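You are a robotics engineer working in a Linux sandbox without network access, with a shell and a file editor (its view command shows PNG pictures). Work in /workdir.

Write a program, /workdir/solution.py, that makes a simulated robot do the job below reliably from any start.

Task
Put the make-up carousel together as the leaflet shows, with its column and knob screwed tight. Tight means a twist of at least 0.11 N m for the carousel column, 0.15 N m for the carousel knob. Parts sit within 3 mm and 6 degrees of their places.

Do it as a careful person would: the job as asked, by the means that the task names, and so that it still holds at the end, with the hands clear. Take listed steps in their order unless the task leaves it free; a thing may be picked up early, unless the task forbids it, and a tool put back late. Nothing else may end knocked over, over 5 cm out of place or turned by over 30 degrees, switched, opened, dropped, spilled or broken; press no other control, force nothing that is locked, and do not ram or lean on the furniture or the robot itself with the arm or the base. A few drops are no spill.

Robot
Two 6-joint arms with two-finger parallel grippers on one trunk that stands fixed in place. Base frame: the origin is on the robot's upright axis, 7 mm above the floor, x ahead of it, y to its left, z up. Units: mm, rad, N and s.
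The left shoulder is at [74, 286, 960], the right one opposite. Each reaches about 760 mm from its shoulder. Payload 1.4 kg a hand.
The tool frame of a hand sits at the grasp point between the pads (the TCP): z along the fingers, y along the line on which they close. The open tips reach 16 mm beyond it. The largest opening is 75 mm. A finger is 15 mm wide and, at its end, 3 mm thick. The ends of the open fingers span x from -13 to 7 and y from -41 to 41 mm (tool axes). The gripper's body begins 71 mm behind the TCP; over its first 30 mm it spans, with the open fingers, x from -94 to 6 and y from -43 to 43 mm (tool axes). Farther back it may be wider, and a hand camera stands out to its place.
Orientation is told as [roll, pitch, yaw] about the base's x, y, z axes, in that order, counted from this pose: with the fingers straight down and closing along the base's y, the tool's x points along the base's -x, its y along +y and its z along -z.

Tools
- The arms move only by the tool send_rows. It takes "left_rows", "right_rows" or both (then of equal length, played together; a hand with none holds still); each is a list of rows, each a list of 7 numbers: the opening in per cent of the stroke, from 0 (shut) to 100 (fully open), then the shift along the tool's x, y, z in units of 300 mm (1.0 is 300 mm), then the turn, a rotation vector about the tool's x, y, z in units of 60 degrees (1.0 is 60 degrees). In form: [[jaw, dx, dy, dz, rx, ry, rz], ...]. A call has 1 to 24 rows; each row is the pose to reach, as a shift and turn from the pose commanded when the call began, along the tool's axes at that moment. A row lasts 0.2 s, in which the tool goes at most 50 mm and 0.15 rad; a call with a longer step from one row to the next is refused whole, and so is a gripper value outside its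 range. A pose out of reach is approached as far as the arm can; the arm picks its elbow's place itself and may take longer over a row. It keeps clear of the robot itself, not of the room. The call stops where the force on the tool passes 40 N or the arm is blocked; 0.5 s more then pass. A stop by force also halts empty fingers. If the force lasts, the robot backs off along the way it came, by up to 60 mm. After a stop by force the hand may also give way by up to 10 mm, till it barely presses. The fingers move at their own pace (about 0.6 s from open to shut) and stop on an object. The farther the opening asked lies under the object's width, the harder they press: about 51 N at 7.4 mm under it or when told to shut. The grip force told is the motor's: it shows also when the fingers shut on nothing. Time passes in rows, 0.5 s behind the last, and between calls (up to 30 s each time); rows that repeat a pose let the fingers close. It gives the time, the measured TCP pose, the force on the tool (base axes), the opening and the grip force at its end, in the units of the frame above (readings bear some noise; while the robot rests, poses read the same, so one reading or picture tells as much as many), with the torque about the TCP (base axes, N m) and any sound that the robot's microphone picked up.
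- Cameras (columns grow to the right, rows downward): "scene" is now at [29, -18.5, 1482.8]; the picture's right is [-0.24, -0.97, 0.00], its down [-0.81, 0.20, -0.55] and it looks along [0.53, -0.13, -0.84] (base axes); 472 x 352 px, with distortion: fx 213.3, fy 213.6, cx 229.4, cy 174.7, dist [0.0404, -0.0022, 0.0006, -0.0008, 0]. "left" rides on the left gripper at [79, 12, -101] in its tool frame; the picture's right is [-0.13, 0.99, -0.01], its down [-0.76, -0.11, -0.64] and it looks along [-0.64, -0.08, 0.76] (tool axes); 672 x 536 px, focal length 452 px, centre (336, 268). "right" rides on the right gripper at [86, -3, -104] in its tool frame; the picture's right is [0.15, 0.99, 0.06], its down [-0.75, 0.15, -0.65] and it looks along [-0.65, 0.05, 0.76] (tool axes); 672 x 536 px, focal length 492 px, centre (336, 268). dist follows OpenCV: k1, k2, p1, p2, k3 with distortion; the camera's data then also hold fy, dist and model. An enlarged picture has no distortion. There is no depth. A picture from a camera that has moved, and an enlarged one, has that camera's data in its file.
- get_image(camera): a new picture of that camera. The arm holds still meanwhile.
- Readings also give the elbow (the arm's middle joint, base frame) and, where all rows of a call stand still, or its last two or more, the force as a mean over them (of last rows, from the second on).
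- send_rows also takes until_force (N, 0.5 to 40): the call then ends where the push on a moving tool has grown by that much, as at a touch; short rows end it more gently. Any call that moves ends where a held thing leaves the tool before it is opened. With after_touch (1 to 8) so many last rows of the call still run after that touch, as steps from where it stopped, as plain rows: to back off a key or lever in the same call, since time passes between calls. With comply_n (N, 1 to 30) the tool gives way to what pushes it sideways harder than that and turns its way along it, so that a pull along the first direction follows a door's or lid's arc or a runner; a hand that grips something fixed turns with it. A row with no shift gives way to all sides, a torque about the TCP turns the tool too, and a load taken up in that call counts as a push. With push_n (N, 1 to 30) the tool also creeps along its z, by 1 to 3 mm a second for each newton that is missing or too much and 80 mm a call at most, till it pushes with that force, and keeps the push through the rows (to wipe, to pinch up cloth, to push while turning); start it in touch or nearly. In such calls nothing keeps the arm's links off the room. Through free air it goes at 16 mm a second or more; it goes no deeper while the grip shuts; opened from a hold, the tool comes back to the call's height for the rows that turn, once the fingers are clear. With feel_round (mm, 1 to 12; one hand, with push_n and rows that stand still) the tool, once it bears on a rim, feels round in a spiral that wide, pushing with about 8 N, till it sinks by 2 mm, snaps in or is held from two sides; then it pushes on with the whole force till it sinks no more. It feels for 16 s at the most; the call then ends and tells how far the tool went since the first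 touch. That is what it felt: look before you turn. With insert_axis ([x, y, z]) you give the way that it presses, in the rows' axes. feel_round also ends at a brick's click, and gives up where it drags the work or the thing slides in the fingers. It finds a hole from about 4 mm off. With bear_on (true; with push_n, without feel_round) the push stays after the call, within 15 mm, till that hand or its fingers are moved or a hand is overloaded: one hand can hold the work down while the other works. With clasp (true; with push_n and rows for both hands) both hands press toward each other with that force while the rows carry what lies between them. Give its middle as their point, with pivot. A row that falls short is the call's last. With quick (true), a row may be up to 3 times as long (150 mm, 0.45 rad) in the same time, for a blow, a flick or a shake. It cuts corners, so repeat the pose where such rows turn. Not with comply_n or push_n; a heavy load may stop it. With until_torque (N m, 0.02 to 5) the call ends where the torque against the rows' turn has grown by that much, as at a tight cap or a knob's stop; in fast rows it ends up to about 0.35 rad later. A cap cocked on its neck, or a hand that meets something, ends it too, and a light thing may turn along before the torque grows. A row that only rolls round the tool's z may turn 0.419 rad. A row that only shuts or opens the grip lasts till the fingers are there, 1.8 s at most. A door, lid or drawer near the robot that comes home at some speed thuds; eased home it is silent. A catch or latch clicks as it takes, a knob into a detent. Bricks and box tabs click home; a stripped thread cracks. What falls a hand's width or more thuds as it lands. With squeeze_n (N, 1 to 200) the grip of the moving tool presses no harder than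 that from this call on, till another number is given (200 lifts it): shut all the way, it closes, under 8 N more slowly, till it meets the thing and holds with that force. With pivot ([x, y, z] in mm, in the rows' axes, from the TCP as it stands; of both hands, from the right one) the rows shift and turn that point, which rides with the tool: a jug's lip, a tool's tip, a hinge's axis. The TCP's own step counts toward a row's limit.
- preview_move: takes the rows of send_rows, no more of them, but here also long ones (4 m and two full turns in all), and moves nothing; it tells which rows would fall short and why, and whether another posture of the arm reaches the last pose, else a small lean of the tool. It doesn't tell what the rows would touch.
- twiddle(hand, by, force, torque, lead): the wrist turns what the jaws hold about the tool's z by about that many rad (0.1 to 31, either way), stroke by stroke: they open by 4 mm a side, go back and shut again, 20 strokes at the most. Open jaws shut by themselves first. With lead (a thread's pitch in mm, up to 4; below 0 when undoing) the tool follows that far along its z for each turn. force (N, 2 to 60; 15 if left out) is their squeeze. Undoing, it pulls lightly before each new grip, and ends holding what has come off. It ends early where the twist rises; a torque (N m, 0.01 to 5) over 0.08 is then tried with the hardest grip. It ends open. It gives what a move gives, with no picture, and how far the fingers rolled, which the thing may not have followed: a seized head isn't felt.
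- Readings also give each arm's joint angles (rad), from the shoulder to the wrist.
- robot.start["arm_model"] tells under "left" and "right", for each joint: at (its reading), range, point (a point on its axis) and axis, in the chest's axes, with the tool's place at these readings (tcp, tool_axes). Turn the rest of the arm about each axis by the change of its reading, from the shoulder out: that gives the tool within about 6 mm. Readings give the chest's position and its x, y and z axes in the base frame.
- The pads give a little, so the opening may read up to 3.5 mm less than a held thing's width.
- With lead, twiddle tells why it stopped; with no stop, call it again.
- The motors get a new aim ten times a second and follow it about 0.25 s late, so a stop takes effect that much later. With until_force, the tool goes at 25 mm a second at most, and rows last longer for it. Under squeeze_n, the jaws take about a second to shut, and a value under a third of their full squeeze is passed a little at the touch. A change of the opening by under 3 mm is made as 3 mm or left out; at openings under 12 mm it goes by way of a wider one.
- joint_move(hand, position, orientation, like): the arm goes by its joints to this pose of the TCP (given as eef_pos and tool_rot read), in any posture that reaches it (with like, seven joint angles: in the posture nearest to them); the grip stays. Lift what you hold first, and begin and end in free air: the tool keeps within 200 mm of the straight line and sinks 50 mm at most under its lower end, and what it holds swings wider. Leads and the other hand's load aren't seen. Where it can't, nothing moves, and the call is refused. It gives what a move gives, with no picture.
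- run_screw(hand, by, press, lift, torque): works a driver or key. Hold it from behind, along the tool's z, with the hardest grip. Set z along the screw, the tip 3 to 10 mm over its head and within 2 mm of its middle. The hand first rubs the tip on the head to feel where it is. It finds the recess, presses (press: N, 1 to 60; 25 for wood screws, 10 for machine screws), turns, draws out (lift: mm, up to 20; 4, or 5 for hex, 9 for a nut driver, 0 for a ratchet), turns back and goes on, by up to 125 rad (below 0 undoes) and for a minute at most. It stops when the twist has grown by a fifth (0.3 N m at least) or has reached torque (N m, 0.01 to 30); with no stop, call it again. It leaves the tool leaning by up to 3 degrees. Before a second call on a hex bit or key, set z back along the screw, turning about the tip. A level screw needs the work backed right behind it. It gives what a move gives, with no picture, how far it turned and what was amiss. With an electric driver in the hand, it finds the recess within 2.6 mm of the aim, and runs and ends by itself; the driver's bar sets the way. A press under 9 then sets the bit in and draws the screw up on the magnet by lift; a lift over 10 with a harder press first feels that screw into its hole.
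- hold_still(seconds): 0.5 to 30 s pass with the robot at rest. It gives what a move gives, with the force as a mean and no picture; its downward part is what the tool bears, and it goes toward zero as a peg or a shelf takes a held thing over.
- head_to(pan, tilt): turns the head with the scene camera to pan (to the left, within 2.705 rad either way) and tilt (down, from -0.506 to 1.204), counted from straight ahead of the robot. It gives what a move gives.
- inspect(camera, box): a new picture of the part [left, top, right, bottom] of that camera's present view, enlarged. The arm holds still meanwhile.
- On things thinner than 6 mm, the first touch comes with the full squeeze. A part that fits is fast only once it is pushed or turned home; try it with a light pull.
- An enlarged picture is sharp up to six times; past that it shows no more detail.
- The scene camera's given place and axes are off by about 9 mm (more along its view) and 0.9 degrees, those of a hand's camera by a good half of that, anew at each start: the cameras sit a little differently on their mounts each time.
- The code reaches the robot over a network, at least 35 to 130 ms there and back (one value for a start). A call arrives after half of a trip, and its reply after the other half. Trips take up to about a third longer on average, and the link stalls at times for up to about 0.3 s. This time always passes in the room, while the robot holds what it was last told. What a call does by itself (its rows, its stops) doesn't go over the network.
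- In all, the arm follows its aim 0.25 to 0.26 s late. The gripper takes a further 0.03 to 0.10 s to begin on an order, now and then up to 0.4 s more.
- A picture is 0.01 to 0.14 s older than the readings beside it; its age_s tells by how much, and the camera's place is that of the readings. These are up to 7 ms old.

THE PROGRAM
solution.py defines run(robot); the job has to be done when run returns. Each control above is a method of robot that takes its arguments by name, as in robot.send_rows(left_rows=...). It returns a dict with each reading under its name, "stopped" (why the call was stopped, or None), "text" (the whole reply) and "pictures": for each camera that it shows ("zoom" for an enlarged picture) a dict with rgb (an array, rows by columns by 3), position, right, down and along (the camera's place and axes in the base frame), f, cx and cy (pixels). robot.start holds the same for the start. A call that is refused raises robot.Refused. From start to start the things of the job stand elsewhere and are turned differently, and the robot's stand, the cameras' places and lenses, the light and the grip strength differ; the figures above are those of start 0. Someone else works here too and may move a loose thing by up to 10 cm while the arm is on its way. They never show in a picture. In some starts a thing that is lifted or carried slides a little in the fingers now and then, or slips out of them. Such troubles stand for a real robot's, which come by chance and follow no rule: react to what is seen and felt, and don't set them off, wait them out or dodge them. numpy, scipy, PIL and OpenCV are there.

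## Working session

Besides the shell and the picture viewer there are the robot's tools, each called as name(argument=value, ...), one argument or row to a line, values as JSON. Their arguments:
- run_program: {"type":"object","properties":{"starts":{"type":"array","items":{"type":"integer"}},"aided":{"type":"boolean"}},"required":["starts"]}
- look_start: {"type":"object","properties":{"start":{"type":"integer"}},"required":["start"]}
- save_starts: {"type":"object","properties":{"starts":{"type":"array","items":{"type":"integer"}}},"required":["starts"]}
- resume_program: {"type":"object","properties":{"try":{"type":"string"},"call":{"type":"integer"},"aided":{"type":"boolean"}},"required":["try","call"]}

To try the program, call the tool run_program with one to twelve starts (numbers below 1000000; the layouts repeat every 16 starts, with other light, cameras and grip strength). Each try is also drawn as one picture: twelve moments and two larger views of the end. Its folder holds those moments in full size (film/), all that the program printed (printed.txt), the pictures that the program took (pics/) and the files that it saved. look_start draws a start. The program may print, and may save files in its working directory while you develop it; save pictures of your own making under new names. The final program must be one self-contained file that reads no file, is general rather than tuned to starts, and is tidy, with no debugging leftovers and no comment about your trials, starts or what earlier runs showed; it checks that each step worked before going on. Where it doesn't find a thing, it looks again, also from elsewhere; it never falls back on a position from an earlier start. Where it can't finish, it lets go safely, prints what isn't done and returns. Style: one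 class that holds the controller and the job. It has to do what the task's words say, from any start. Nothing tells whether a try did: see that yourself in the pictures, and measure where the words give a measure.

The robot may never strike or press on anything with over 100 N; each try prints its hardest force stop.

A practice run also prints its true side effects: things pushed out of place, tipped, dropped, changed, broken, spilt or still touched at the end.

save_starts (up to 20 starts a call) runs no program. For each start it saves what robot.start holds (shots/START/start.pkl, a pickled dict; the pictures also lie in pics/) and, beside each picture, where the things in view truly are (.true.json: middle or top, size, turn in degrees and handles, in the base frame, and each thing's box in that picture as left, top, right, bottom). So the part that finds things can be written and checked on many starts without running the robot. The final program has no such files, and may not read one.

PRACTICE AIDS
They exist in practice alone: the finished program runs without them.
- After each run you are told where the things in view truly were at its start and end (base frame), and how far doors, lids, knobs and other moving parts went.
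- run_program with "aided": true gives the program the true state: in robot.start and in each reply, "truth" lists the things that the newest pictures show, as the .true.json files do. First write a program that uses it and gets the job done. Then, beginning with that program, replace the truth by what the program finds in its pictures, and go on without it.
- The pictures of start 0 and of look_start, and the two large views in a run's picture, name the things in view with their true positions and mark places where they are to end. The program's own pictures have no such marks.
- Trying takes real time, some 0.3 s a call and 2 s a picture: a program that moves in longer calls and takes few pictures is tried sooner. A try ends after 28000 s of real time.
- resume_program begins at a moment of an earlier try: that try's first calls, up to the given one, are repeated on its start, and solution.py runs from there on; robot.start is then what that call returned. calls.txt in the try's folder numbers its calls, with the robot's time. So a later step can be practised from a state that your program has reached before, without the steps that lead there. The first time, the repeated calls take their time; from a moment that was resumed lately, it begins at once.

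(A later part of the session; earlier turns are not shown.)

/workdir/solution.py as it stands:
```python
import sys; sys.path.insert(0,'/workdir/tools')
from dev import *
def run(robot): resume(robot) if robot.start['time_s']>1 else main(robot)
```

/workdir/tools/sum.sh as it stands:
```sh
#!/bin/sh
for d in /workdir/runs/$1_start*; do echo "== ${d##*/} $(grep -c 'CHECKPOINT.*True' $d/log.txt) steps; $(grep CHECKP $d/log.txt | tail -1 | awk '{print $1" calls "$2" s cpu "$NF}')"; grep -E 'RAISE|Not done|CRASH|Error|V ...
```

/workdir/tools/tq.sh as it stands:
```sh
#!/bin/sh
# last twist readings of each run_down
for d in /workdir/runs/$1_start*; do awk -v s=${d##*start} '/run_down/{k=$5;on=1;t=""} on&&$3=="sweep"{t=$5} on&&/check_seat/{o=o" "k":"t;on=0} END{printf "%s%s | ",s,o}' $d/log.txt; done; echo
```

run_program(
  starts=[176,177,178,179,180,181,182,183,184,185,186,187],
  aided=true,
)

```text
start 176: the program ran to its end; ended at 1497 s after 1157 calls; force stops 0; side effects: none; picture: runs/049_start176/film.png
truly, at the start (base frame, mm): carousel foot middle [601.0, -100.0, 759.0], turned -175.0 degrees; ball ring middle [451.0, -197.0, 739.0], turned 116.0 degrees; lower carousel tier middle [639.0, 126.0, 759.0], turned 135.0 degrees; carousel divider middle [396.0, -267.0, 769.0], turned 165.0 degrees; carousel divider middle [401.0, -326.0, 769.0], turned 161.0 degrees; carousel divider middle [392.0, -351.0, 769.0], turned 167.0 degrees; carousel divider middle [390.0, -373.0, 769.0], turned 159.0 degrees; carousel divider middle [375.0, -421.0, 769.0], turned 167.0 degrees; carousel divider middle [368.0, -445.0, 769.0], turned 158.0 degrees; upper carousel tier middle [632.0, -409.0, 744.0], turned -130.0 degrees; brush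 cup middle [476.0, -48.0, 765.0], turned -19.0 degrees; brush cup middle [422.0, 77.0, 765.0], turned -4.0 degrees; brush cup middle [440.0, 255.0, 765.0], turned -122.0 degrees; carousel column middle [598.0, -259.0, 749.0], turned -162.0 degrees; carousel knob middle [423.0, 18.0, 748.0], turned 19.0 degrees; divider holder middle [388.0, -368.0, 745.0], turned -103.0 degrees
truly, at the end (base frame, mm): lower carousel tier middle [434.0, -94.0, 786.0], turned 86.0 degrees; carousel divider middle [430.0, -153.0, 791.0], turned -94.0 degrees; carousel divider middle [385.0, -62.0, 791.0], turned 146.0 degrees; carousel divider middle [381.0, -120.0, 791.0], turned -153.0 degrees; carousel divider middle [438.0, -35.0, 791.0], turned -93.0 degrees; upper carousel tier middle [433.0, -94.0, 900.0], turned -154.0 degrees; brush cup middle [461.0, -53.0, 926.0], turned -135.0 degrees; brush cup middle [455.0, -139.0, 926.0], turned 7.0 degrees; brush cup middle [383.0, -90.0, 926.0], turned 98.0 degrees; carousel knob middle [434.0, -94.0, 923.0], turned -49.0 degrees; pink gift box right front ear middle [362.0, -744.0, 735.0], turned to -0.0 degrees (shut 90.0, open 0.0); boxed mascara middle [450.0, -611.0, 743.0], turned -6.0 degrees; divider holder middle [387.0, -368.0, 745.0], turned -104.0 degrees; bamboo tray middle [447.0, 643.0, 749.0], turned -51.0 degrees; pink gift box inner wall middle [479.0, -698.0, 735.0], turned to -0.0 degrees (shut 90.0, open 0.0); pink gift box right side middle [351.0, -851.0, 735.0], turned to 0.0 degrees (shut 90.0, open 0.0)
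truly, parts that move: pink gift box right front ear turns from 90 (shut) to 0 (open) degrees: -0 at the start, -0 to -0 on the way, -0 at the end; pink gift box inner wall turns from 90 (shut) to 0 (open) degrees: -0 at the start, -0 to -0 on the way, -0 at the end; pink gift box right side turns from 90 (shut) to 0 (open) degrees: 0 at the start, 0 to 0 on the way, 0 at the end

start 177: the program ran to its end; ended at 1548 s after 1195 calls; force stops 0; side effects: none; picture: runs/049_start177/film.png
truly, at the start (base frame, mm): carousel foot middle [661.0, -243.0, 761.0], turned -126.0 degrees; ball ring middle [475.0, -212.0, 741.0], turned -7.0 degrees; lower carousel tier middle [736.0, -22.0, 761.0], turned -45.0 degrees; carousel divider middle [394.0, -397.0, 771.0], turned 18.0 degrees; carousel divider middle [405.0, -432.0, 771.0], turned 18.0 degrees; carousel divider middle [416.0, -466.0, 771.0], turned 18.0 degrees; carousel divider middle [424.0, -486.0, 771.0], turned -155.0 degrees; carousel divider middle [449.0, -547.0, 771.0], turned -167.0 degrees; carousel divider middle [461.0, -580.0, 771.0], turned -150.0 degrees; upper carousel tier middle [661.0, -488.0, 746.0], turned 175.0 degrees; brush cup middle [495.0, -18.0, 767.0], turned 115.0 degrees; brush cup middle [552.0, 4.0, 767.0], turned 70.0 degrees; brush cup middle [538.0, 95.0, 767.0], turned -62.0 degrees; carousel column middle [471.0, -89.0, 751.0], turned 121.0 degrees; carousel knob middle [582.0, 145.0, 750.0], turned 128.0 degrees; divider holder middle [422.0, -484.0, 747.0], turned -72.0 degrees
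truly, at the end (base frame, mm): carousel foot middle [492.0, -63.0, 761.0], turned -171.0 degrees; lower carousel tier middle [492.0, -63.0, 788.0], turned -35.0 degrees; carousel divider middle [545.0, -38.0, 793.0], turned 25.0 degrees; carousel divider middle [540.0, -97.0, 793.0], turned -35.0 degrees; carousel divider middle [497.0, -4.0, 793.0], turned 85.0 degrees; carousel divider middle [438.0, -88.0, 793.0], turned -155.0 degrees; carousel divider middle [443.0, -29.0, 793.0], turned 145.0 degrees; carousel divider middle [486.0, -122.0, 793.0], turned -95.0 degrees; upper carousel tier middle [491.0, -63.0, 903.0], turned -96.0 degrees; brush cup middle [461.0, -104.0, 929.0], turned 100.0 degrees; brush cup middle [540.0, -69.0, 929.0], turned 48.0 degrees; brush cup middle [470.0, -18.0, 929.0], turned 177.0 degrees; carousel column middle [492.0, -63.0, 858.0], turned -104.0 degrees; carousel knob middle [492.0, -63.0, 925.0], turned 61.0 degrees; boxed mascara middle [401.0, -634.0, 746.0], turned -38.0 degrees; divider holder middle [419.0, -479.0, 747.0], turned -72.0 degrees
truly, parts that move: pink gift box right front ear turns from 90 (shut) to 0 (open) degrees: -0 at the start, -0 to -0 on the way, -0 at the end; pink gift box inner wall turns from 90 (shut) to 0 (open) degrees: -0 at the start, -0 to -0 on the way, -0 at the end

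start 178: the program ran to its end; ended at 1357 s after 1021 calls; force stops 0; side effects: none; picture: runs/049_start178/film.png
truly, at the start (base frame, mm): carousel foot middle [461.0, -151.0, 767.0], turned 79.0 degrees; ball ring middle [481.0, -508.0, 749.0], turned 175.0 degrees; lower carousel tier middle [718.0, -5.0, 767.0], turned 172.0 degrees; carousel divider middle [462.0, -337.0, 775.0], turned 143.0 degrees; carousel divider middle [430.0, -351.0, 775.0], turned 137.0 degrees; carousel divider middle [446.0, -392.0, 775.0], turned 163.0 degrees; carousel divider middle [420.0, -423.0, 775.0], turned 156.0 degrees; carousel divider middle [377.0, -434.0, 775.0], turned 146.0 degrees; carousel divider middle [383.0, -473.0, 775.0], turned 145.0 degrees; upper carousel tier middle [632.0, -348.0, 753.0], turned 124.0 degrees; brush cup middle [473.0, 228.0, 772.0], turned 115.0 degrees; brush cup middle [582.0, 19.0, 772.0], turned -142.0 degrees; brush cup middle [585.0, 204.0, 772.0], turned -152.0 degrees; carousel column middle [558.0, 146.0, 758.0], turned 10.0 degrees; carousel knob middle [445.0, -26.0, 757.0], turned -133.0 degrees; divider holder middle [416.0, -415.0, 754.0], turned -122.0 degrees
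truly, at the end (base frame, mm): lower carousel tier middle [450.0, -92.0, 790.0], turned -97.0 degrees; carousel divider middle [408.0, -60.0, 795.0], turned 143.0 degrees; carousel divider middle [456.0, -40.0, 795.0], turned -96.0 degrees; carousel divider middle [444.0, -144.0, 795.0], turned -97.0 degrees; carousel divider middle [402.0, -112.0, 795.0], turned -157.0 degrees; upper carousel tier middle [450.0, -92.0, 893.0], turned 143.0 degrees; brush cup middle [432.0, -51.0, 916.0], turned 169.0 degrees; brush cup middle [422.0, -129.0, 916.0], turned -61.0 degrees; brush cup middle [495.0, -98.0, 916.0], turned -117.0 degrees; carousel knob middle [450.0, -92.0, 913.0], turned 110.0 degrees; pink gift box right front ear middle [330.0, -747.0, 745.0], turned to -0.0 degrees (shut 90.0, open 0.0); boxed mascara middle [441.0, -576.0, 755.0], turned 1.0 degrees; divider holder middle [415.0, -415.0, 754.0], turned -122.0 degrees; pink gift box inner wall middle [451.0, -711.0, 745.0], turned to -0.0 degrees (shut 90.0, open 0.0); pink gift box right side middle [311.0, -853.0, 745.0], turned to 0.0 degrees (shut 90.0, open 0.0); pink gift box wall top middle [446.0, -739.0, 745.0], turned to -0.0 degrees (shut 90.0, open 0.0)
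truly, parts that move: pink gift box right front ear turns from 90 (shut) to 0 (open) degrees: -0 at the start, -0 to -0 on the way, -0 at the end; pink gift box inner wall turns from 90 (shut) to 0 (open) degrees: -0 at the start, -0 to -0 on the way, -0 at the end; pink gift box right side turns from 90 (shut) to 0 (open) degrees: 0 at the start, 0 to 0 on the way, 0 at the end; pink gift box wall top turns from 90 (shut) to 0 (open) degrees: -0 at the start, -0 to -0 on the way, -0 at the end

start 179: the program ran to its end; ended at 1549 s after 1117 calls; force stops 0; side effects: none; picture: runs/049_start179/film.png
truly, at the start (base frame, mm): carousel foot middle [509.0, -73.0, 769.0], turned 44.0 degrees; ball ring middle [504.0, -256.0, 751.0], turned -180.0 degrees; lower carousel tier middle [590.0, 285.0, 769.0], turned -83.0 degrees; carousel divider middle [364.0, -214.0, 778.0], turned 0.0 degrees; carousel divider middle [378.0, -235.0, 778.0], turned -179.0 degrees; carousel divider middle [360.0, -260.0, 778.0], turned -177.0 degrees; carousel divider middle [361.0, -286.0, 778.0], turned -5.0 degrees; carousel divider middle [368.0, -344.0, 778.0], turned -177.0 degrees; carousel divider middle [372.0, -379.0, 778.0], turned 172.0 degrees; upper carousel tier middle [708.0, -316.0, 755.0], turned -25.0 degrees; brush cup middle [374.0, 274.0, 775.0], turned 3.0 degrees; brush cup middle [450.0, 119.0, 775.0], turned 42.0 degrees; brush cup middle [439.0, 359.0, 775.0], turned -117.0 degrees; carousel column middle [693.0, 6.0, 760.0], turned 86.0 degrees; carousel knob middle [392.0, 96.0, 759.0], turned -12.0 degrees; divider holder middle [379.0, -284.0, 756.0], turned -89.0 degrees
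truly, at the end (base frame, mm): lower carousel tier middle [409.0, -101.0, 793.0], turned -95.0 degrees; carousel divider middle [364.0, -71.0, 798.0], turned 145.0 degrees; carousel divider middle [414.0, -48.0, 798.0], turned -94.0 degrees; carousel divider middle [361.0, -124.0, 798.0], turned 25.0 degrees; carousel divider middle [405.0, -154.0, 798.0], turned -95.0 degrees; upper carousel tier middle [409.0, -102.0, 897.0], turned 26.0 degrees; brush cup middle [455.0, -106.0, 921.0], turned 59.0 degrees; brush cup middle [383.0, -140.0, 921.0], turned 38.0 degrees; brush cup middle [389.0, -60.0, 921.0], turned 74.0 degrees; carousel knob middle [409.0, -101.0, 918.0], turned 151.0 degrees; pink gift box right front ear middle [370.0, -637.0, 747.0], turned to -0.0 degrees (shut 90.0, open 0.0); pink gift box right side middle [361.0, -744.0, 747.0], turned to 0.0 degrees (shut 90.0, open 0.0); boxed mascara middle [434.0, -462.0, 756.0], turned -32.0 degrees; bamboo tray middle [417.0, 752.0, 763.0], turned -49.0 degrees; pink gift box inner wall middle [485.0, -588.0, 747.0], turned to -0.0 degrees (shut 90.0, open 0.0); pink gift box wall top middle [483.0, -616.0, 747.0], turned to -0.0 degrees (shut 90.0, open 0.0)
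truly, parts that move: pink gift box right front ear turns from 90 (shut) to 0 (open) degrees: -0 at the start, -0 to -0 on the way, -0 at the end; pink gift box right side turns from 90 (shut) to 0 (open) degrees: 0 at the start, 0 to 0 on the way, 0 at the end; pink gift box inner wall turns from 90 (shut) to 0 (open) degrees: -0 at the start, -0 to -0 on the way, -0 at the end; pink gift box wall top turns from 90 (shut) to 0 (open) degrees: -0 at the start, -0 to -0 on the way, -0 at the end

start 180: the program ran to its end; ended at 1476 s after 1103 calls; force stops 0; side effects: none; picture: runs/049_start180/film.png
truly, at the start (base frame, mm): carousel foot middle [605.0, 53.0, 755.0], turned 85.0 degrees; ball ring middle [435.0, 123.0, 737.0], turned 119.0 degrees; lower carousel tier middle [562.0, 310.0, 755.0], turned -38.0 degrees; carousel divider middle [463.0, -171.0, 764.0], turned -159.0 degrees; carousel divider middle [486.0, -205.0, 764.0], turned -154.0 degrees; carousel divider middle [502.0, -230.0, 764.0], turned -157.0 degrees; carousel divider middle [510.0, -258.0, 764.0], turned -162.0 degrees; carousel divider middle [505.0, -302.0, 764.0], turned -164.0 degrees; carousel divider middle [530.0, -325.0, 764.0], turned -163.0 degrees; upper carousel tier middle [732.0, -175.0, 742.0], turned -132.0 degrees; brush cup middle [415.0, 202.0, 761.0], turned 166.0 degrees; brush cup middle [359.0, 390.0, 761.0], turned -112.0 degrees; brush cup middle [370.0, 458.0, 761.0], turned -2.0 degrees; carousel column middle [429.0, -78.0, 746.0], turned -11.0 degrees; carousel knob middle [432.0, 59.0, 745.0], turned -97.0 degrees; pink gift box right front ear middle [526.0, -538.0, 733.0], turned to -0.0 degrees (shut 90.0, open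 0.0)
truly, at the end (base frame, mm): lower carousel tier middle [459.0, -32.0, 780.0], turned -95.0 degrees; carousel divider middle [411.0, -55.0, 784.0], turned -155.0 degrees; carousel divider middle [464.0, 21.0, 784.0], turned -95.0 degrees; carousel divider middle [416.0, -1.0, 784.0], turned 145.0 degrees; carousel divider middle [454.0, -87.0, 784.0], turned -95.0 degrees; upper carousel tier middle [460.0, -32.0, 884.0], turned -95.0 degrees; brush cup middle [440.0, 9.0, 908.0], turned -124.0 degrees; brush cup middle [433.0, -70.0, 908.0], turned -116.0 degrees; brush cup middle [506.0, -37.0, 908.0], turned -105.0 degrees; carousel knob middle [459.0, -32.0, 904.0], turned -126.0 degrees; bamboo tray middle [284.0, 830.0, 749.0], turned -37.0 degrees; pink gift box right front ear middle [526.0, -538.0, 733.0], turned to -0.0 degrees (shut 90.0, open 0.0)
truly, parts that move: pink gift box right front ear turns from 90 (shut) to 0 (open) degrees: -0 at the start, -0 to -0 on the way, -0 at the end

start 181: the program ran to its end; ended at 1462 s after 1073 calls; force stops 0; side effects: none; picture: runs/049_start181/film.png
truly, at the start (base frame, mm): carousel foot middle [524.0, 145.0, 764.0], turned -95.0 degrees; ball ring middle [410.0, 78.0, 745.0], turned -147.0 degrees; lower carousel tier middle [571.0, 388.0, 764.0], turned 5.0 degrees; carousel divider middle [444.0, -117.0, 773.0], turned 9.0 degrees; carousel divider middle [437.0, -163.0, 773.0], turned 178.0 degrees; carousel divider middle [455.0, -184.0, 773.0], turned -171.0 degrees; carousel divider middle [437.0, -206.0, 773.0], turned -178.0 degrees; carousel divider middle [465.0, -252.0, 773.0], turned -171.0 degrees; carousel divider middle [446.0, -271.0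, 773.0], turned -172.0 degrees; upper carousel tier middle [644.0, -82.0, 750.0], turned 176.0 degrees; brush cup middle [695.0, 95.0, 770.0], turned 24.0 degrees; brush cup middle [371.0, 197.0, 770.0], turned -68.0 degrees; brush cup middle [416.0, 265.0, 770.0], turned -59.0 degrees; carousel column middle [682.0, 214.0, 755.0], turned 141.0 degrees; carousel knob middle [516.0, -42.0, 754.0], turned 7.0 degrees; pink gift box right front ear middle [539.0, -543.0, 741.0], turned to -0.0 degrees (shut 90.0, open 0.0)
truly, at the end (base frame, mm): lower carousel tier middle [434.0, 62.0, 789.0], turned 27.0 degrees; carousel divider middle [387.0, 92.0, 794.0], turned -33.0 degrees; carousel divider middle [437.0, 119.0, 794.0], turned -93.0 degrees; carousel divider middle [384.0, 37.0, 794.0], turned -153.0 degrees; carousel divider middle [431.0, 6.0, 794.0], turned -93.0 degrees; upper carousel tier middle [435.0, 62.0, 898.0], turned 146.0 degrees; brush cup middle [408.0, 23.0, 922.0], turned -60.0 degrees; brush cup middle [482.0, 60.0, 922.0], turned 32.0 degrees; brush cup middle [414.0, 105.0, 922.0], turned 16.0 degrees; carousel knob middle [434.0, 62.0, 919.0], turned 24.0 degrees; bamboo tray middle [242.0, 814.0, 757.0], turned -35.0 degrees
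truly, parts that move: pink gift box right front ear turns from 90 (shut) to 0 (open) degrees: -0 at the start, -0 to -0 on the way, -0 at the end

start 182: the program ran to its end; ended at 1365 s after 1037 calls; force stops 0; side effects: none; picture: runs/049_start182/film.png
truly, at the start (base frame, mm): carousel foot middle [530.0, -2.0, 757.0], turned -29.0 degrees; ball ring middle [728.0, 77.0, 737.0], turned 0.0 degrees; lower carousel tier middle [646.0, 286.0, 757.0], turned -75.0 degrees; carousel divider middle [468.0, -185.0, 767.0], turned 177.0 degrees; carousel divider middle [449.0, -222.0, 767.0], turned -178.0 degrees; carousel divider middle [441.0, -271.0, 767.0], turned 175.0 degrees; carousel divider middle [436.0, -293.0, 767.0], turned 178.0 degrees; carousel divider middle [430.0, -353.0, 767.0], turned 175.0 degrees; carousel divider middle [431.0, -380.0, 767.0], turned -5.0 degrees; upper carousel tier middle [741.0, -314.0, 742.0], turned 117.0 degrees; brush cup middle [452.0, 310.0, 763.0], turned 91.0 degrees; brush cup middle [470.0, 225.0, 763.0], turned 162.0 degrees; brush cup middle [397.0, 395.0, 763.0], turned 123.0 degrees; carousel column middle [653.0, -145.0, 747.0], turned -1.0 degrees; carousel knob middle [378.0, 122.0, 746.0], turned -45.0 degrees; pink gift box right front ear middle [439.0, -617.0, 732.0], turned to -0.0 degrees (shut 90.0, open 0.0)
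truly, at the end (base frame, mm): lower carousel tier middle [440.0, -65.0, 784.0], turned -97.0 degrees; carousel divider middle [392.0, -29.0, 789.0], turned 143.0 degrees; carousel divider middle [447.0, -6.0, 789.0], turned -97.0 degrees; carousel divider middle [385.0, -89.0, 789.0], turned -157.0 degrees; carousel divider middle [433.0, -124.0, 789.0], turned -97.0 degrees; upper carousel tier middle [440.0, -65.0, 900.0], turned -158.0 degrees; brush cup middle [459.0, -112.0, 926.0], turned -37.0 degrees; brush cup middle [390.0, -58.0, 926.0], turned 154.0 degrees; brush cup middle [471.0, -25.0, 926.0], turned 145.0 degrees; carousel knob middle [440.0, -65.0, 923.0], turned 21.0 degrees; pink gift box right front ear middle [439.0, -617.0, 732.0], turned to -0.0 degrees (shut 90.0, open 0.0); bamboo tray middle [367.0, 771.0, 747.0], turned -44.0 degrees; pink gift box right side middle [440.0, -724.0, 732.0], turned to 0.0 degrees (shut 90.0, open 0.0); boxed mascara middle [492.0, -422.0, 741.0], turned 35.0 degrees
truly, parts that move: pink gift box right front ear turns from 90 (shut) to 0 (open) degrees: -0 at the start, -0 to -0 on the way, -0 at the end; pink gift box right side turns from 90 (shut) to 0 (open) degrees: 0 at the start, 0 to 0 on the way, 0 at the end

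start 183: the program ran to its end; ended at 1366 s after 1048 calls; force stops 0; side effects: none; picture: runs/049_start183/film.png
truly, at the start (base frame, mm): carousel foot middle [675.0, -159.0, 766.0], turned 88.0 degrees; ball ring middle [449.0, -200.0, 747.0], turned -110.0 degrees; lower carousel tier middle [643.0, 90.0, 766.0], turned -92.0 degrees; carousel divider middle [448.0, -298.0, 776.0], turned 167.0 degrees; carousel divider middle [430.0, -344.0, 776.0], turned 178.0 degrees; carousel divider middle [432.0, -367.0, 776.0], turned 167.0 degrees; carousel divider middle [422.0, -387.0, 776.0], turned 170.0 degrees; carousel divider middle [416.0, -422.0, 776.0], turned -9.0 degrees; carousel divider middle [409.0, -471.0, 776.0], turned -13.0 degrees; upper carousel tier middle [597.0, -381.0, 752.0], turned -3.0 degrees; brush cup middle [565.0, 200.0, 772.0], turned 25.0 degrees; brush cup middle [471.0, 54.0, 772.0], turned 27.0 degrees; brush cup middle [406.0, 108.0, 772.0], turned -128.0 degrees; carousel column middle [469.0, -115.0, 757.0], turned -71.0 degrees; carousel knob middle [479.0, 138.0, 755.0], turned -154.0 degrees; divider holder middle [428.0, -384.0, 753.0], turned -103.0 degrees
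truly, at the end (base frame, mm): lower carousel tier middle [466.0, -81.0, 792.0], turned -154.0 degrees; carousel divider middle [418.0, -49.0, 798.0], turned 146.0 degrees; carousel divider middle [469.0, -24.0, 798.0], turned -93.0 degrees; carousel divider middle [414.0, -106.0, 798.0], turned -154.0 degrees; carousel divider middle [462.0, -138.0, 798.0], turned 86.0 degrees; upper carousel tier middle [467.0, -81.0, 904.0], turned -34.0 degrees; brush cup middle [495.0, -41.0, 929.0], turned 37.0 degrees; brush cup middle [417.0, -78.0, 929.0], turned 126.0 degrees; brush cup middle [488.0, -126.0, 929.0], turned -134.0 degrees; carousel knob middle [466.0, -81.0, 926.0], turned 71.0 degrees; bamboo tray middle [425.0, 607.0, 758.0], turned -47.0 degrees; boxed mascara middle [446.0, -599.0, 751.0], turned -52.0 degrees; hair towel middle [206.0, 870.0, 774.0], its own corners [[87.0, 906.0, 744.0], [221.0, 879.0, 744.0], [262.0, 777.0, 744.0], [165.0, 965.0, 745.0]], 18% lying open; divider holder middle [428.0, -384.0, 753.0], turned -103.0 degrees; pink gift box right front ear middle [434.0, -783.0, 743.0], turned to -0.0 degrees (shut 90.0, open 0.0)
truly, parts that move: pink gift box right front ear turns from 90 (shut) to 0 (open) degrees: -0 at the start, -0 to -0 on the way, -0 at the end

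start 184: the program ran to its end; ended at 1409 s after 1048 calls; force stops 0; side effects: none; picture: runs/049_start184/film.png
truly, at the start (base frame, mm): carousel foot middle [535.0, -48.0, 757.0], turned 153.0 degrees; ball ring middle [454.0, 227.0, 739.0], turned 164.0 degrees; lower carousel tier middle [653.0, 287.0, 757.0], turned 32.0 degrees; carousel divider middle [454.0, -218.0, 767.0], turned -157.0 degrees; carousel divider middle [455.0, -250.0, 767.0], turned -170.0 degrees; carousel divider middle [464.0, -280.0, 767.0], turned -168.0 degrees; carousel divider middle [492.0, -337.0, 767.0], turned -172.0 degrees; carousel divider middle [508.0, -370.0, 767.0], turned -170.0 degrees; carousel divider middle [508.0, -395.0, 767.0], turned 15.0 degrees; upper carousel tier middle [659.0, -256.0, 743.0], turned -153.0 degrees; brush cup middle [704.0, 31.0, 764.0], turned 142.0 degrees; brush cup middle [521.0, 311.0, 764.0], turned -112.0 degrees; brush cup middle [423.0, 344.0, 764.0], turned 166.0 degrees; carousel column middle [403.0, -81.0, 748.0], turned 105.0 degrees; carousel knob middle [656.0, -46.0, 747.0], turned 87.0 degrees; pink gift box right front ear middle [382.0, -621.0, 734.0], turned to -0.0 degrees (shut 90.0, open 0.0)
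truly, at the end (base frame, mm): lower carousel tier middle [429.0, -102.0, 783.0], turned 25.0 degrees; carousel divider middle [434.0, -46.0, 788.0], turned -95.0 degrees; carousel divider middle [378.0, -126.0, 788.0], turned -155.0 degrees; carousel divider middle [424.0, -158.0, 788.0], turned -95.0 degrees; carousel divider middle [383.0, -70.0, 788.0], turned 145.0 degrees; upper carousel tier middle [429.0, -102.0, 893.0], turned -95.0 degrees; brush cup middle [402.0, -141.0, 918.0], turned 121.0 degrees; brush cup middle [477.0, -107.0, 918.0], turned -116.0 degrees; brush cup middle [408.0, -59.0, 918.0], turned 72.0 degrees; carousel knob middle [429.0, -102.0, 914.0], turned -166.0 degrees; boxed mascara middle [392.0, -512.0, 744.0], turned 41.0 degrees; pink gift box right front ear middle [382.0, -621.0, 734.0], turned to -0.0 degrees (shut 90.0, open 0.0); pink gift box right side middle [375.0, -728.0, 734.0], turned to 0.0 degrees (shut 90.0, open 0.0); bamboo tray middle [427.0, 768.0, 750.0], turned -49.0 degrees; pink gift box wall top middle [496.0, -600.0, 734.0], turned to -0.0 degrees (shut 90.0, open 0.0); pink gift box inner wall middle [498.0, -572.0, 734.0], turned to -0.0 degrees (shut 90.0, open 0.0)
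truly, parts that move: pink gift box right front ear turns from 90 (shut) to 0 (open) degrees: -0 at the start, -0 to -0 on the way, -0 at the end; pink gift box right side turns from 90 (shut) to 0 (open) degrees: 0 at the start, 0 to 0 on the way, 0 at the end; pink gift box wall top turns from 90 (shut) to 0 (open) degrees: -0 at the start, -0 to -0 on the way, -0 at the end; pink gift box inner wall turns from 90 (shut) to 0 (open) degrees: -0 at the start, -0 to -0 on the way, -0 at the end

start 185: the program ran to its end; ended at 1439 s after 1061 calls; force stops 0; side effects: none; picture: runs/049_start185/film.png
truly, at the start (base frame, mm): carousel foot middle [554.0, -35.0, 761.0], turned -35.0 degrees; ball ring middle [368.0, 106.0, 742.0], turned 3.0 degrees; lower carousel tier middle [605.0, 216.0, 761.0], turned -175.0 degrees; carousel divider middle [361.0, -284.0, 770.0], turned -144.0 degrees; carousel divider middle [373.0, -315.0, 770.0], turned -151.0 degrees; carousel divider middle [409.0, -350.0, 770.0], turned 23.0 degrees; carousel divider middle [423.0, -382.0, 770.0], turned -157.0 degrees; carousel divider middle [430.0, -406.0, 770.0], turned -151.0 degrees; carousel divider middle [465.0, -430.0, 770.0], turned -172.0 degrees; upper carousel tier middle [600.0, -339.0, 747.0], turned -133.0 degrees; brush cup middle [366.0, 206.0, 767.0], turned 61.0 degrees; brush cup middle [441.0, 151.0, 767.0], turned -61.0 degrees; brush cup middle [417.0, 275.0, 767.0], turned -47.0 degrees; carousel column middle [371.0, -120.0, 752.0], turned 143.0 degrees; carousel knob middle [379.0, -45.0, 751.0], turned -145.0 degrees; divider holder middle [416.0, -366.0, 748.0], turned -67.0 degrees
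truly, at the end (base frame, mm): lower carousel tier middle [390.0, -120.0, 787.0], turned 147.0 degrees; carousel divider middle [387.0, -176.0, 792.0], turned -93.0 degrees; carousel divider middle [340.0, -145.0, 792.0], turned -153.0 degrees; carousel divider middle [394.0, -63.0, 792.0], turned -93.0 degrees; carousel divider middle [343.0, -89.0, 792.0], turned 147.0 degrees; upper carousel tier middle [390.0, -120.0, 897.0], turned -153.0 degrees; brush cup middle [411.0, -164.0, 922.0], turned 74.0 degrees; brush cup middle [417.0, -81.0, 922.0], turned -19.0 degrees; brush cup middle [341.0, -118.0, 922.0], turned -157.0 degrees; carousel knob middle [390.0, -120.0, 919.0], turned 18.0 degrees; boxed mascara middle [358.0, -578.0, 747.0], turned 52.0 degrees; bamboo tray middle [374.0, 670.0, 754.0], turned -48.0 degrees; pink gift box right front ear middle [358.0, -719.0, 738.0], turned to -0.0 degrees (shut 90.0, open 0.0); divider holder middle [416.0, -365.0, 748.0], turned -67.0 degrees; pink gift box inner wall middle [472.0, -668.0, 738.0], turned to -0.0 degrees (shut 90.0, open 0.0); pink gift box right side middle [352.0, -826.0, 738.0], turned to 0.0 degrees (shut 90.0, open 0.0)
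truly, parts that move: pink gift box right front ear turns from 90 (shut) to 0 (open) degrees: -0 at the start, -0 to -0 on the way, -0 at the end; pink gift box inner wall turns from 90 (shut) to 0 (open) degrees: -0 at the start, -0 to -0 on the way, -0 at the end; pink gift box right side turns from 90 (shut) to 0 (open) degrees: 0 at the start, 0 to 0 on the way, 0 at the end

start 186: the program ran to its end; ended at 1421 s after 1034 calls; force stops 0; side effects: none; picture: runs/049_start186/film.png
truly, at the start (base frame, mm): carousel foot middle [555.0, 28.0, 760.0], turned -96.0 degrees; ball ring middle [380.0, 83.0, 742.0], turned 167.0 degrees; lower carousel tier middle [585.0, 235.0, 760.0], turned -76.0 degrees; carousel divider middle [536.0, -226.0, 769.0], turned 0.0 degrees; carousel divider middle [560.0, -244.0, 769.0], turned -167.0 degrees; carousel divider middle [516.0, -270.0, 769.0], turned -171.0 degrees; carousel divider middle [512.0, -317.0, 769.0], turned 1.0 degrees; carousel divider middle [520.0, -370.0, 769.0], turned -179.0 degrees; carousel divider middle [537.0, -390.0, 769.0], turned 0.0 degrees; upper carousel tier middle [778.0, -203.0, 747.0], turned -141.0 degrees; brush cup middle [406.0, 297.0, 766.0], turned 80.0 degrees; brush cup middle [385.0, 182.0, 766.0], turned -160.0 degrees; brush cup middle [552.0, 375.0, 766.0], turned 13.0 degrees; carousel column middle [550.0, -120.0, 752.0], turned -168.0 degrees; carousel knob middle [711.0, 41.0, 750.0], turned -35.0 degrees; pink gift box right front ear middle [473.0, -641.0, 739.0], turned to -0.0 degrees (shut 90.0, open 0.0)
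truly, at the end (base frame, mm): lower carousel tier middle [433.0, -41.0, 784.0], turned -93.0 degrees; carousel divider middle [430.0, -94.0, 789.0], turned -93.0 degrees; carousel divider middle [388.0, -12.0, 789.0], turned 147.0 degrees; carousel divider middle [386.0, -65.0, 789.0], turned 27.0 degrees; carousel divider middle [436.0, 12.0, 789.0], turned -93.0 degrees; upper carousel tier middle [433.0, -42.0, 888.0], turned -93.0 degrees; brush cup middle [411.0, -1.0, 911.0], turned -13.0 degrees; brush cup middle [478.0, -44.0, 911.0], turned -163.0 degrees; brush cup middle [408.0, -79.0, 911.0], turned -1.0 degrees; carousel knob middle [433.0, -41.0, 908.0], turned 72.0 degrees; bamboo tray middle [325.0, 741.0, 754.0], turned -41.0 degrees; pink gift box right front ear middle [473.0, -641.0, 739.0], turned to -0.0 degrees (shut 90.0, open 0.0); pink gift box right side middle [480.0, -748.0, 739.0], turned to 0.0 degrees (shut 90.0, open 0.0)
truly, parts that move: pink gift box right front ear turns from 90 (shut) to 0 (open) degrees: -0 at the start, -0 to -0 on the way, -0 at the end; pink gift box right side turns from 90 (shut) to 0 (open) degrees: 0 at the start, 0 to 0 on the way, 0 at the end

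start 187: the program ran to its end; ended at 1412 s after 1104 calls; force stops 0; side effects: none; picture: runs/049_start187/film.png
truly, at the start (base frame, mm): carousel foot middle [638.0, -33.0, 766.0], turned -80.0 degrees; ball ring middle [470.0, -156.0, 747.0], turned 55.0 degrees; lower carousel tier middle [634.0, 237.0, 766.0], turned -110.0 degrees; carousel divider middle [491.0, -220.0, 775.0], turned 19.0 degrees; carousel divider middle [479.0, -271.0, 775.0], turned -168.0 degrees; carousel divider middle [508.0, -307.0, 775.0], turned -163.0 degrees; carousel divider middle [526.0, -320.0, 775.0], turned -161.0 degrees; carousel divider middle [534.0, -341.0, 775.0], turned -170.0 degrees; carousel divider middle [567.0, -369.0, 775.0], turned -169.0 degrees; upper carousel tier middle [671.0, -259.0, 751.0], turned 154.0 degrees; brush cup middle [486.0, 287.0, 772.0], turned -33.0 degrees; brush cup middle [664.0, 89.0, 772.0], turned 175.0 degrees; brush cup middle [464.0, 97.0, 772.0], turned -39.0 degrees; carousel column middle [749.0, -47.0, 756.0], turned 64.0 degrees; carousel knob middle [472.0, -68.0, 755.0], turned 170.0 degrees; boxed mascara middle [509.0, -579.0, 751.0], turned 41.0 degrees
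truly, at the end (base frame, mm): lower carousel tier middle [492.0, -51.0, 792.0], turned -95.0 degrees; carousel divider middle [496.0, 6.0, 797.0], turned -94.0 degrees; carousel divider middle [440.0, -76.0, 797.0], turned -155.0 degrees; carousel divider middle [445.0, -19.0, 797.0], turned 145.0 degrees; carousel divider middle [487.0, -109.0, 797.0], turned -95.0 degrees; upper carousel tier middle [491.0, -52.0, 903.0], turned -154.0 degrees; brush cup middle [443.0, -49.0, 928.0], turned -108.0 degrees; brush cup middle [519.0, -12.0, 928.0], turned 123.0 degrees; brush cup middle [512.0, -96.0, 928.0], turned -11.0 degrees; carousel knob middle [492.0, -51.0, 925.0], turned 103.0 degrees; bamboo tray middle [432.0, 702.0, 758.0], turned -45.0 degrees; boxed mascara middle [509.0, -579.0, 751.0], turned 41.0 degrees; pink gift box right front ear middle [485.0, -686.0, 742.0], turned to -0.0 degrees (shut 90.0, open 0.0)
truly, parts that move: pink gift box right front ear turns from 90 (shut) to 0 (open) degrees: -0 at the start, -0 to -0 on the way, -0 at the end
```

```bash
cd /workdir && sh tools/sum.sh 049 160 | head -60; cp -r src src_049
```

```text
== 049_start176 20 steps; 1157 calls 1496 s cpu 82
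75 135 ("the knob isn't where it should be")
== 049_start177 20 steps; 1195 calls 1547 s cpu 96
55 108 ("the column isn't where it should be")
610 733 ('the right arm was stopped: stopped in row 5 (right hand): the held thing left the tool; the commanded pose is now the measured one')
== 049_start178 20 steps; 1021 calls 1357 s cpu 76
== 049_start179 20 steps; 1117 calls 1548 s cpu 82
597 750 ('the fingers missed the divider')
== 049_start180 20 steps; 1103 calls 1476 s cpu 79
== 049_start181 20 steps; 1073 calls 1462 s cpu 90
50 103 ("the ring isn't where it should be")
== 049_start182 20 steps; 1037 calls 1365 s cpu 71
== 049_start183 20 steps; 1048 calls 1366 s cpu 70
== 049_start184 20 steps; 1048 calls 1409 s cpu 83
== 049_start185 20 steps; 1061 calls 1438 s cpu 79
== 049_start186 20 steps; 1034 calls 1420 s cpu 88
987 1364 ("the cup isn't where it should be")
== 049_start187 20 steps; 1104 calls 1412 s cpu 80
94 156 ("the foot isn't where it should be")
```

View /workdir/runs/049_start177/film.png

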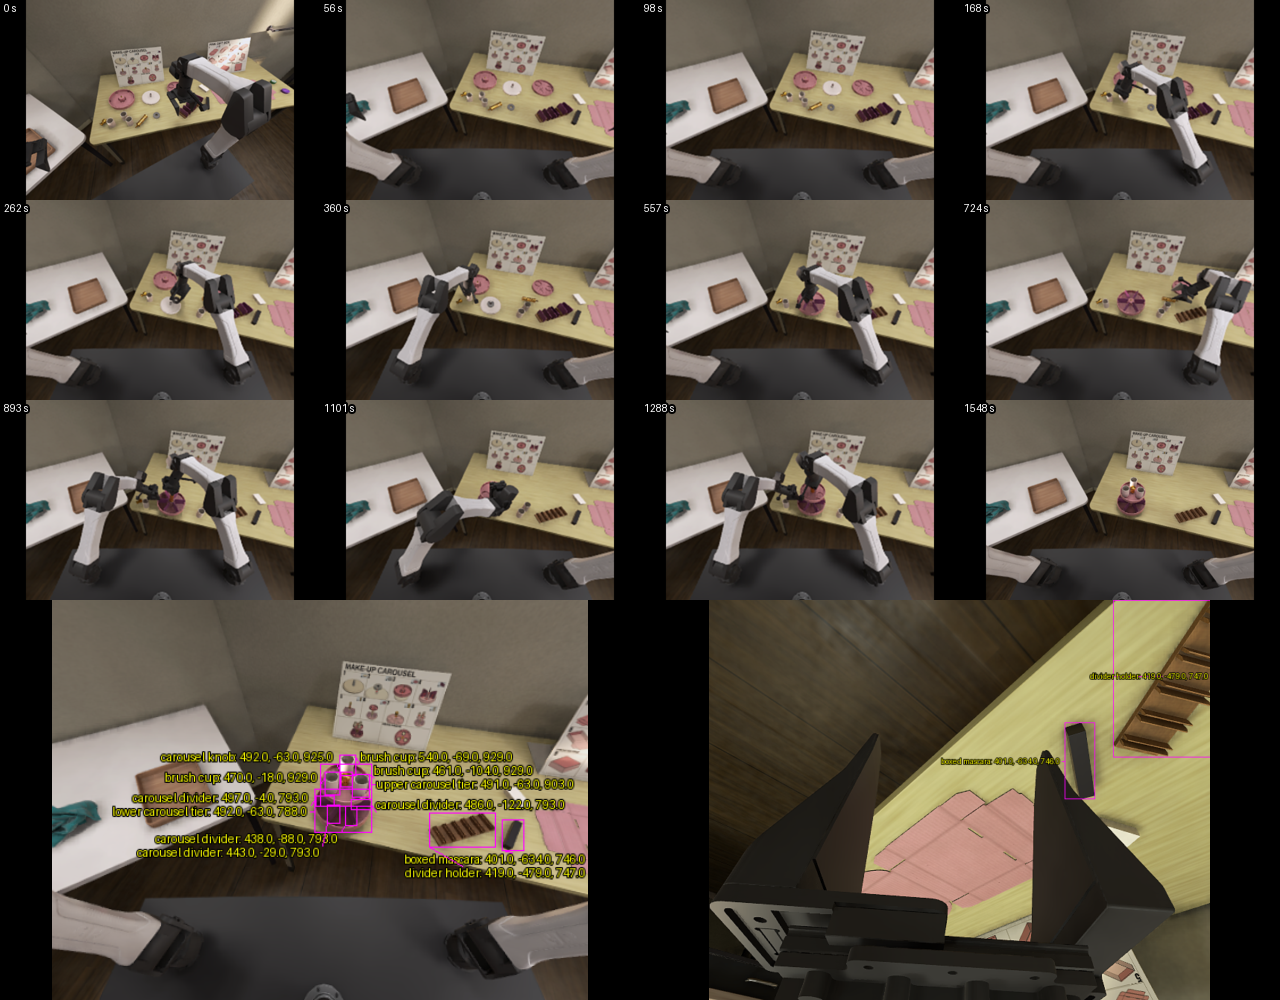

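```bash
cd /workdir && sh tools/tq.sh 049 | cut -c1-200 | head -30; awk 'length>110' tools/core.py | head; python -m pyflakes tools/core.py 2>&1 | head; grep -n -i -E "debug|trial|start [0-9]|earlier run|truth|open\(|pickle|imwrite|TODO" tools/core.py | head; grep -n "print(" tools/core.py
```

```text
176 column:0.54 knob:0.7 | 177 column:0.99 knob:0.46 | 178 column:0.77 knob:0.45 | 179 column:0.56 knob:0.44 | 180 column:0.91 knob:0.46 | 181 column:0.74 knob:0.43 | 182 column:0.66 knob:0.66 | 183 c
python3.13: No module named pyflakes
2718:                print(f"Trouble: {trouble}.")
2747:        print(f"Not done: {left}." if left else "The carousel is built.")
```

```bash
cd /workdir && cat > tools/unused.py <<'EOF'
import ast, collections, sys
src=open('/workdir/tools/core.py').read(); t=ast.parse(src)
defs=collections.Counter(); uses=collections.Counter()
for n in ast.walk(t):
    if isinstance(n,(ast.FunctionDef,ast.ClassDef)): defs[n.name]+=1
    elif isinstance(n,ast.Name): (uses if isinstance(n.ctx,ast.Load) else defs)[n.id]+=1
    elif isinstance(n,ast.Attribute): (uses if isinstance(n.ctx,ast.Load) else defs)[n.attr]+=1
    elif isinstance(n,(ast.Import,ast.ImportFrom)):
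        for a in n.names: defs[(a.asname or a.name).split('.')[0]]+=1
print('unused:',[k for k in defs if not uses[k] and k!='_'])
for f in ast.walk(t):
    if isinstance(f,ast.FunctionDef):
        loads={n.id for n in ast.walk(f) if isinstance(n,ast.Name) and isinstance(n.ctx,ast.Load)}
        st={n.id for n in ast.walk(f) if isinstance(n,ast.Name) and isinstance(n.ctx,ast.Store)}|{a.arg for a in f.args.args}
        u=st-loads-{'_','self'}
        if u: print(f.name,u)
print('classes',[n.name for n in ast.walk(t) if isinstance(n,ast.ClassDef)])
EOF
python tools/unused.py; cp tools/core.py solution.py; wc solution.py
```

```text
unused: ['__init__', 'channel']
table_tints {'channel'}
classes ['CarouselJob']
  2751  16602 140126 solution.py
```

```bash
cd /workdir && grep -n -A16 "def table_tints" src/*.py
```

```text
src/b_vision.py:221:def table_tints(image, pixels):
src/b_vision.py-222-    """Brightness, redness and blueness of an image on log scales, counted from those of the table.
src/b_vision.py-223-
src/b_vision.py-224-    Most of the given pixels must show the table.
src/b_vision.py-225-    """
src/b_vision.py-226-    logs = np.log(image + 4)
src/b_vision.py-227-    tint = np.dstack([logs[..., 1], logs[..., 0] - logs[..., 1], logs[..., 2] - logs[..., 1]])
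src/b_vision.py-228-    at = tuple(pixels.astype(int).T[::-1])
src/b_vision.py-229-    tint -= np.median(tint[at], axis=0)
src/b_vision.py-230-    red, blue = tint[..., 1], tint[..., 2]
src/b_vision.py-231-    exposure = image[..., 0] / np.percentile(image[..., 0], 99.5) * (blue < 0.11) * (blue > -0.3)
src/b_vision.py-232-    bleached, shaded = exposure > 0.95, (exposure > 0.85) & (exposure <= 0.95)
src/b_vision.py-233-    # A strong light bleaches the table, which then shows its colour only where it is shaded.
src/b_vision.py-234-    if bleached[at].mean() > 0.2 and shaded[at].any():
src/b_vision.py-235-        tint[..., 1:] -= np.median(tint[at][shaded[at], 1:], axis=0)
src/b_vision.py-236-        tint[bleached & (blue > -0.11) & (red < 0.07)] = 0
src/b_vision.py-237-    # Under lights of different colours the table's tint drifts from place to place.
```

```bash
cd /workdir && sed -n 237,250p src/b_vision.py
```

```text
    # Under lights of different colours the table's tint drifts from place to place.
    even = cv2.morphologyEx(tint[..., 0], cv2.MORPH_GRADIENT, np.ones((4, 4))) < 0.14
    for _ in range(4):
        table = np.float32(largest_patch(table_like(*np.moveaxis(tint, -1, 0)) & even))
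        share = np.maximum(cv2.blur(table, (200, 200)), 0.1)
        for channel, drift in ((red, red + tint[..., 0] / 10), (blue, blue)):
            channel -= cv2.blur(table * drift, (200, 200)) / share
    return tint


def colour_masks(tint):
    """For each colour, which pixels can have it, by their tints counted from the table's."""
    bright, red, blue = np.moveaxis(tint, -1, 0)
    pink = (red > 0.07) & (blue > 0) & (red + blue > 0.18) & (bright > -1)
```

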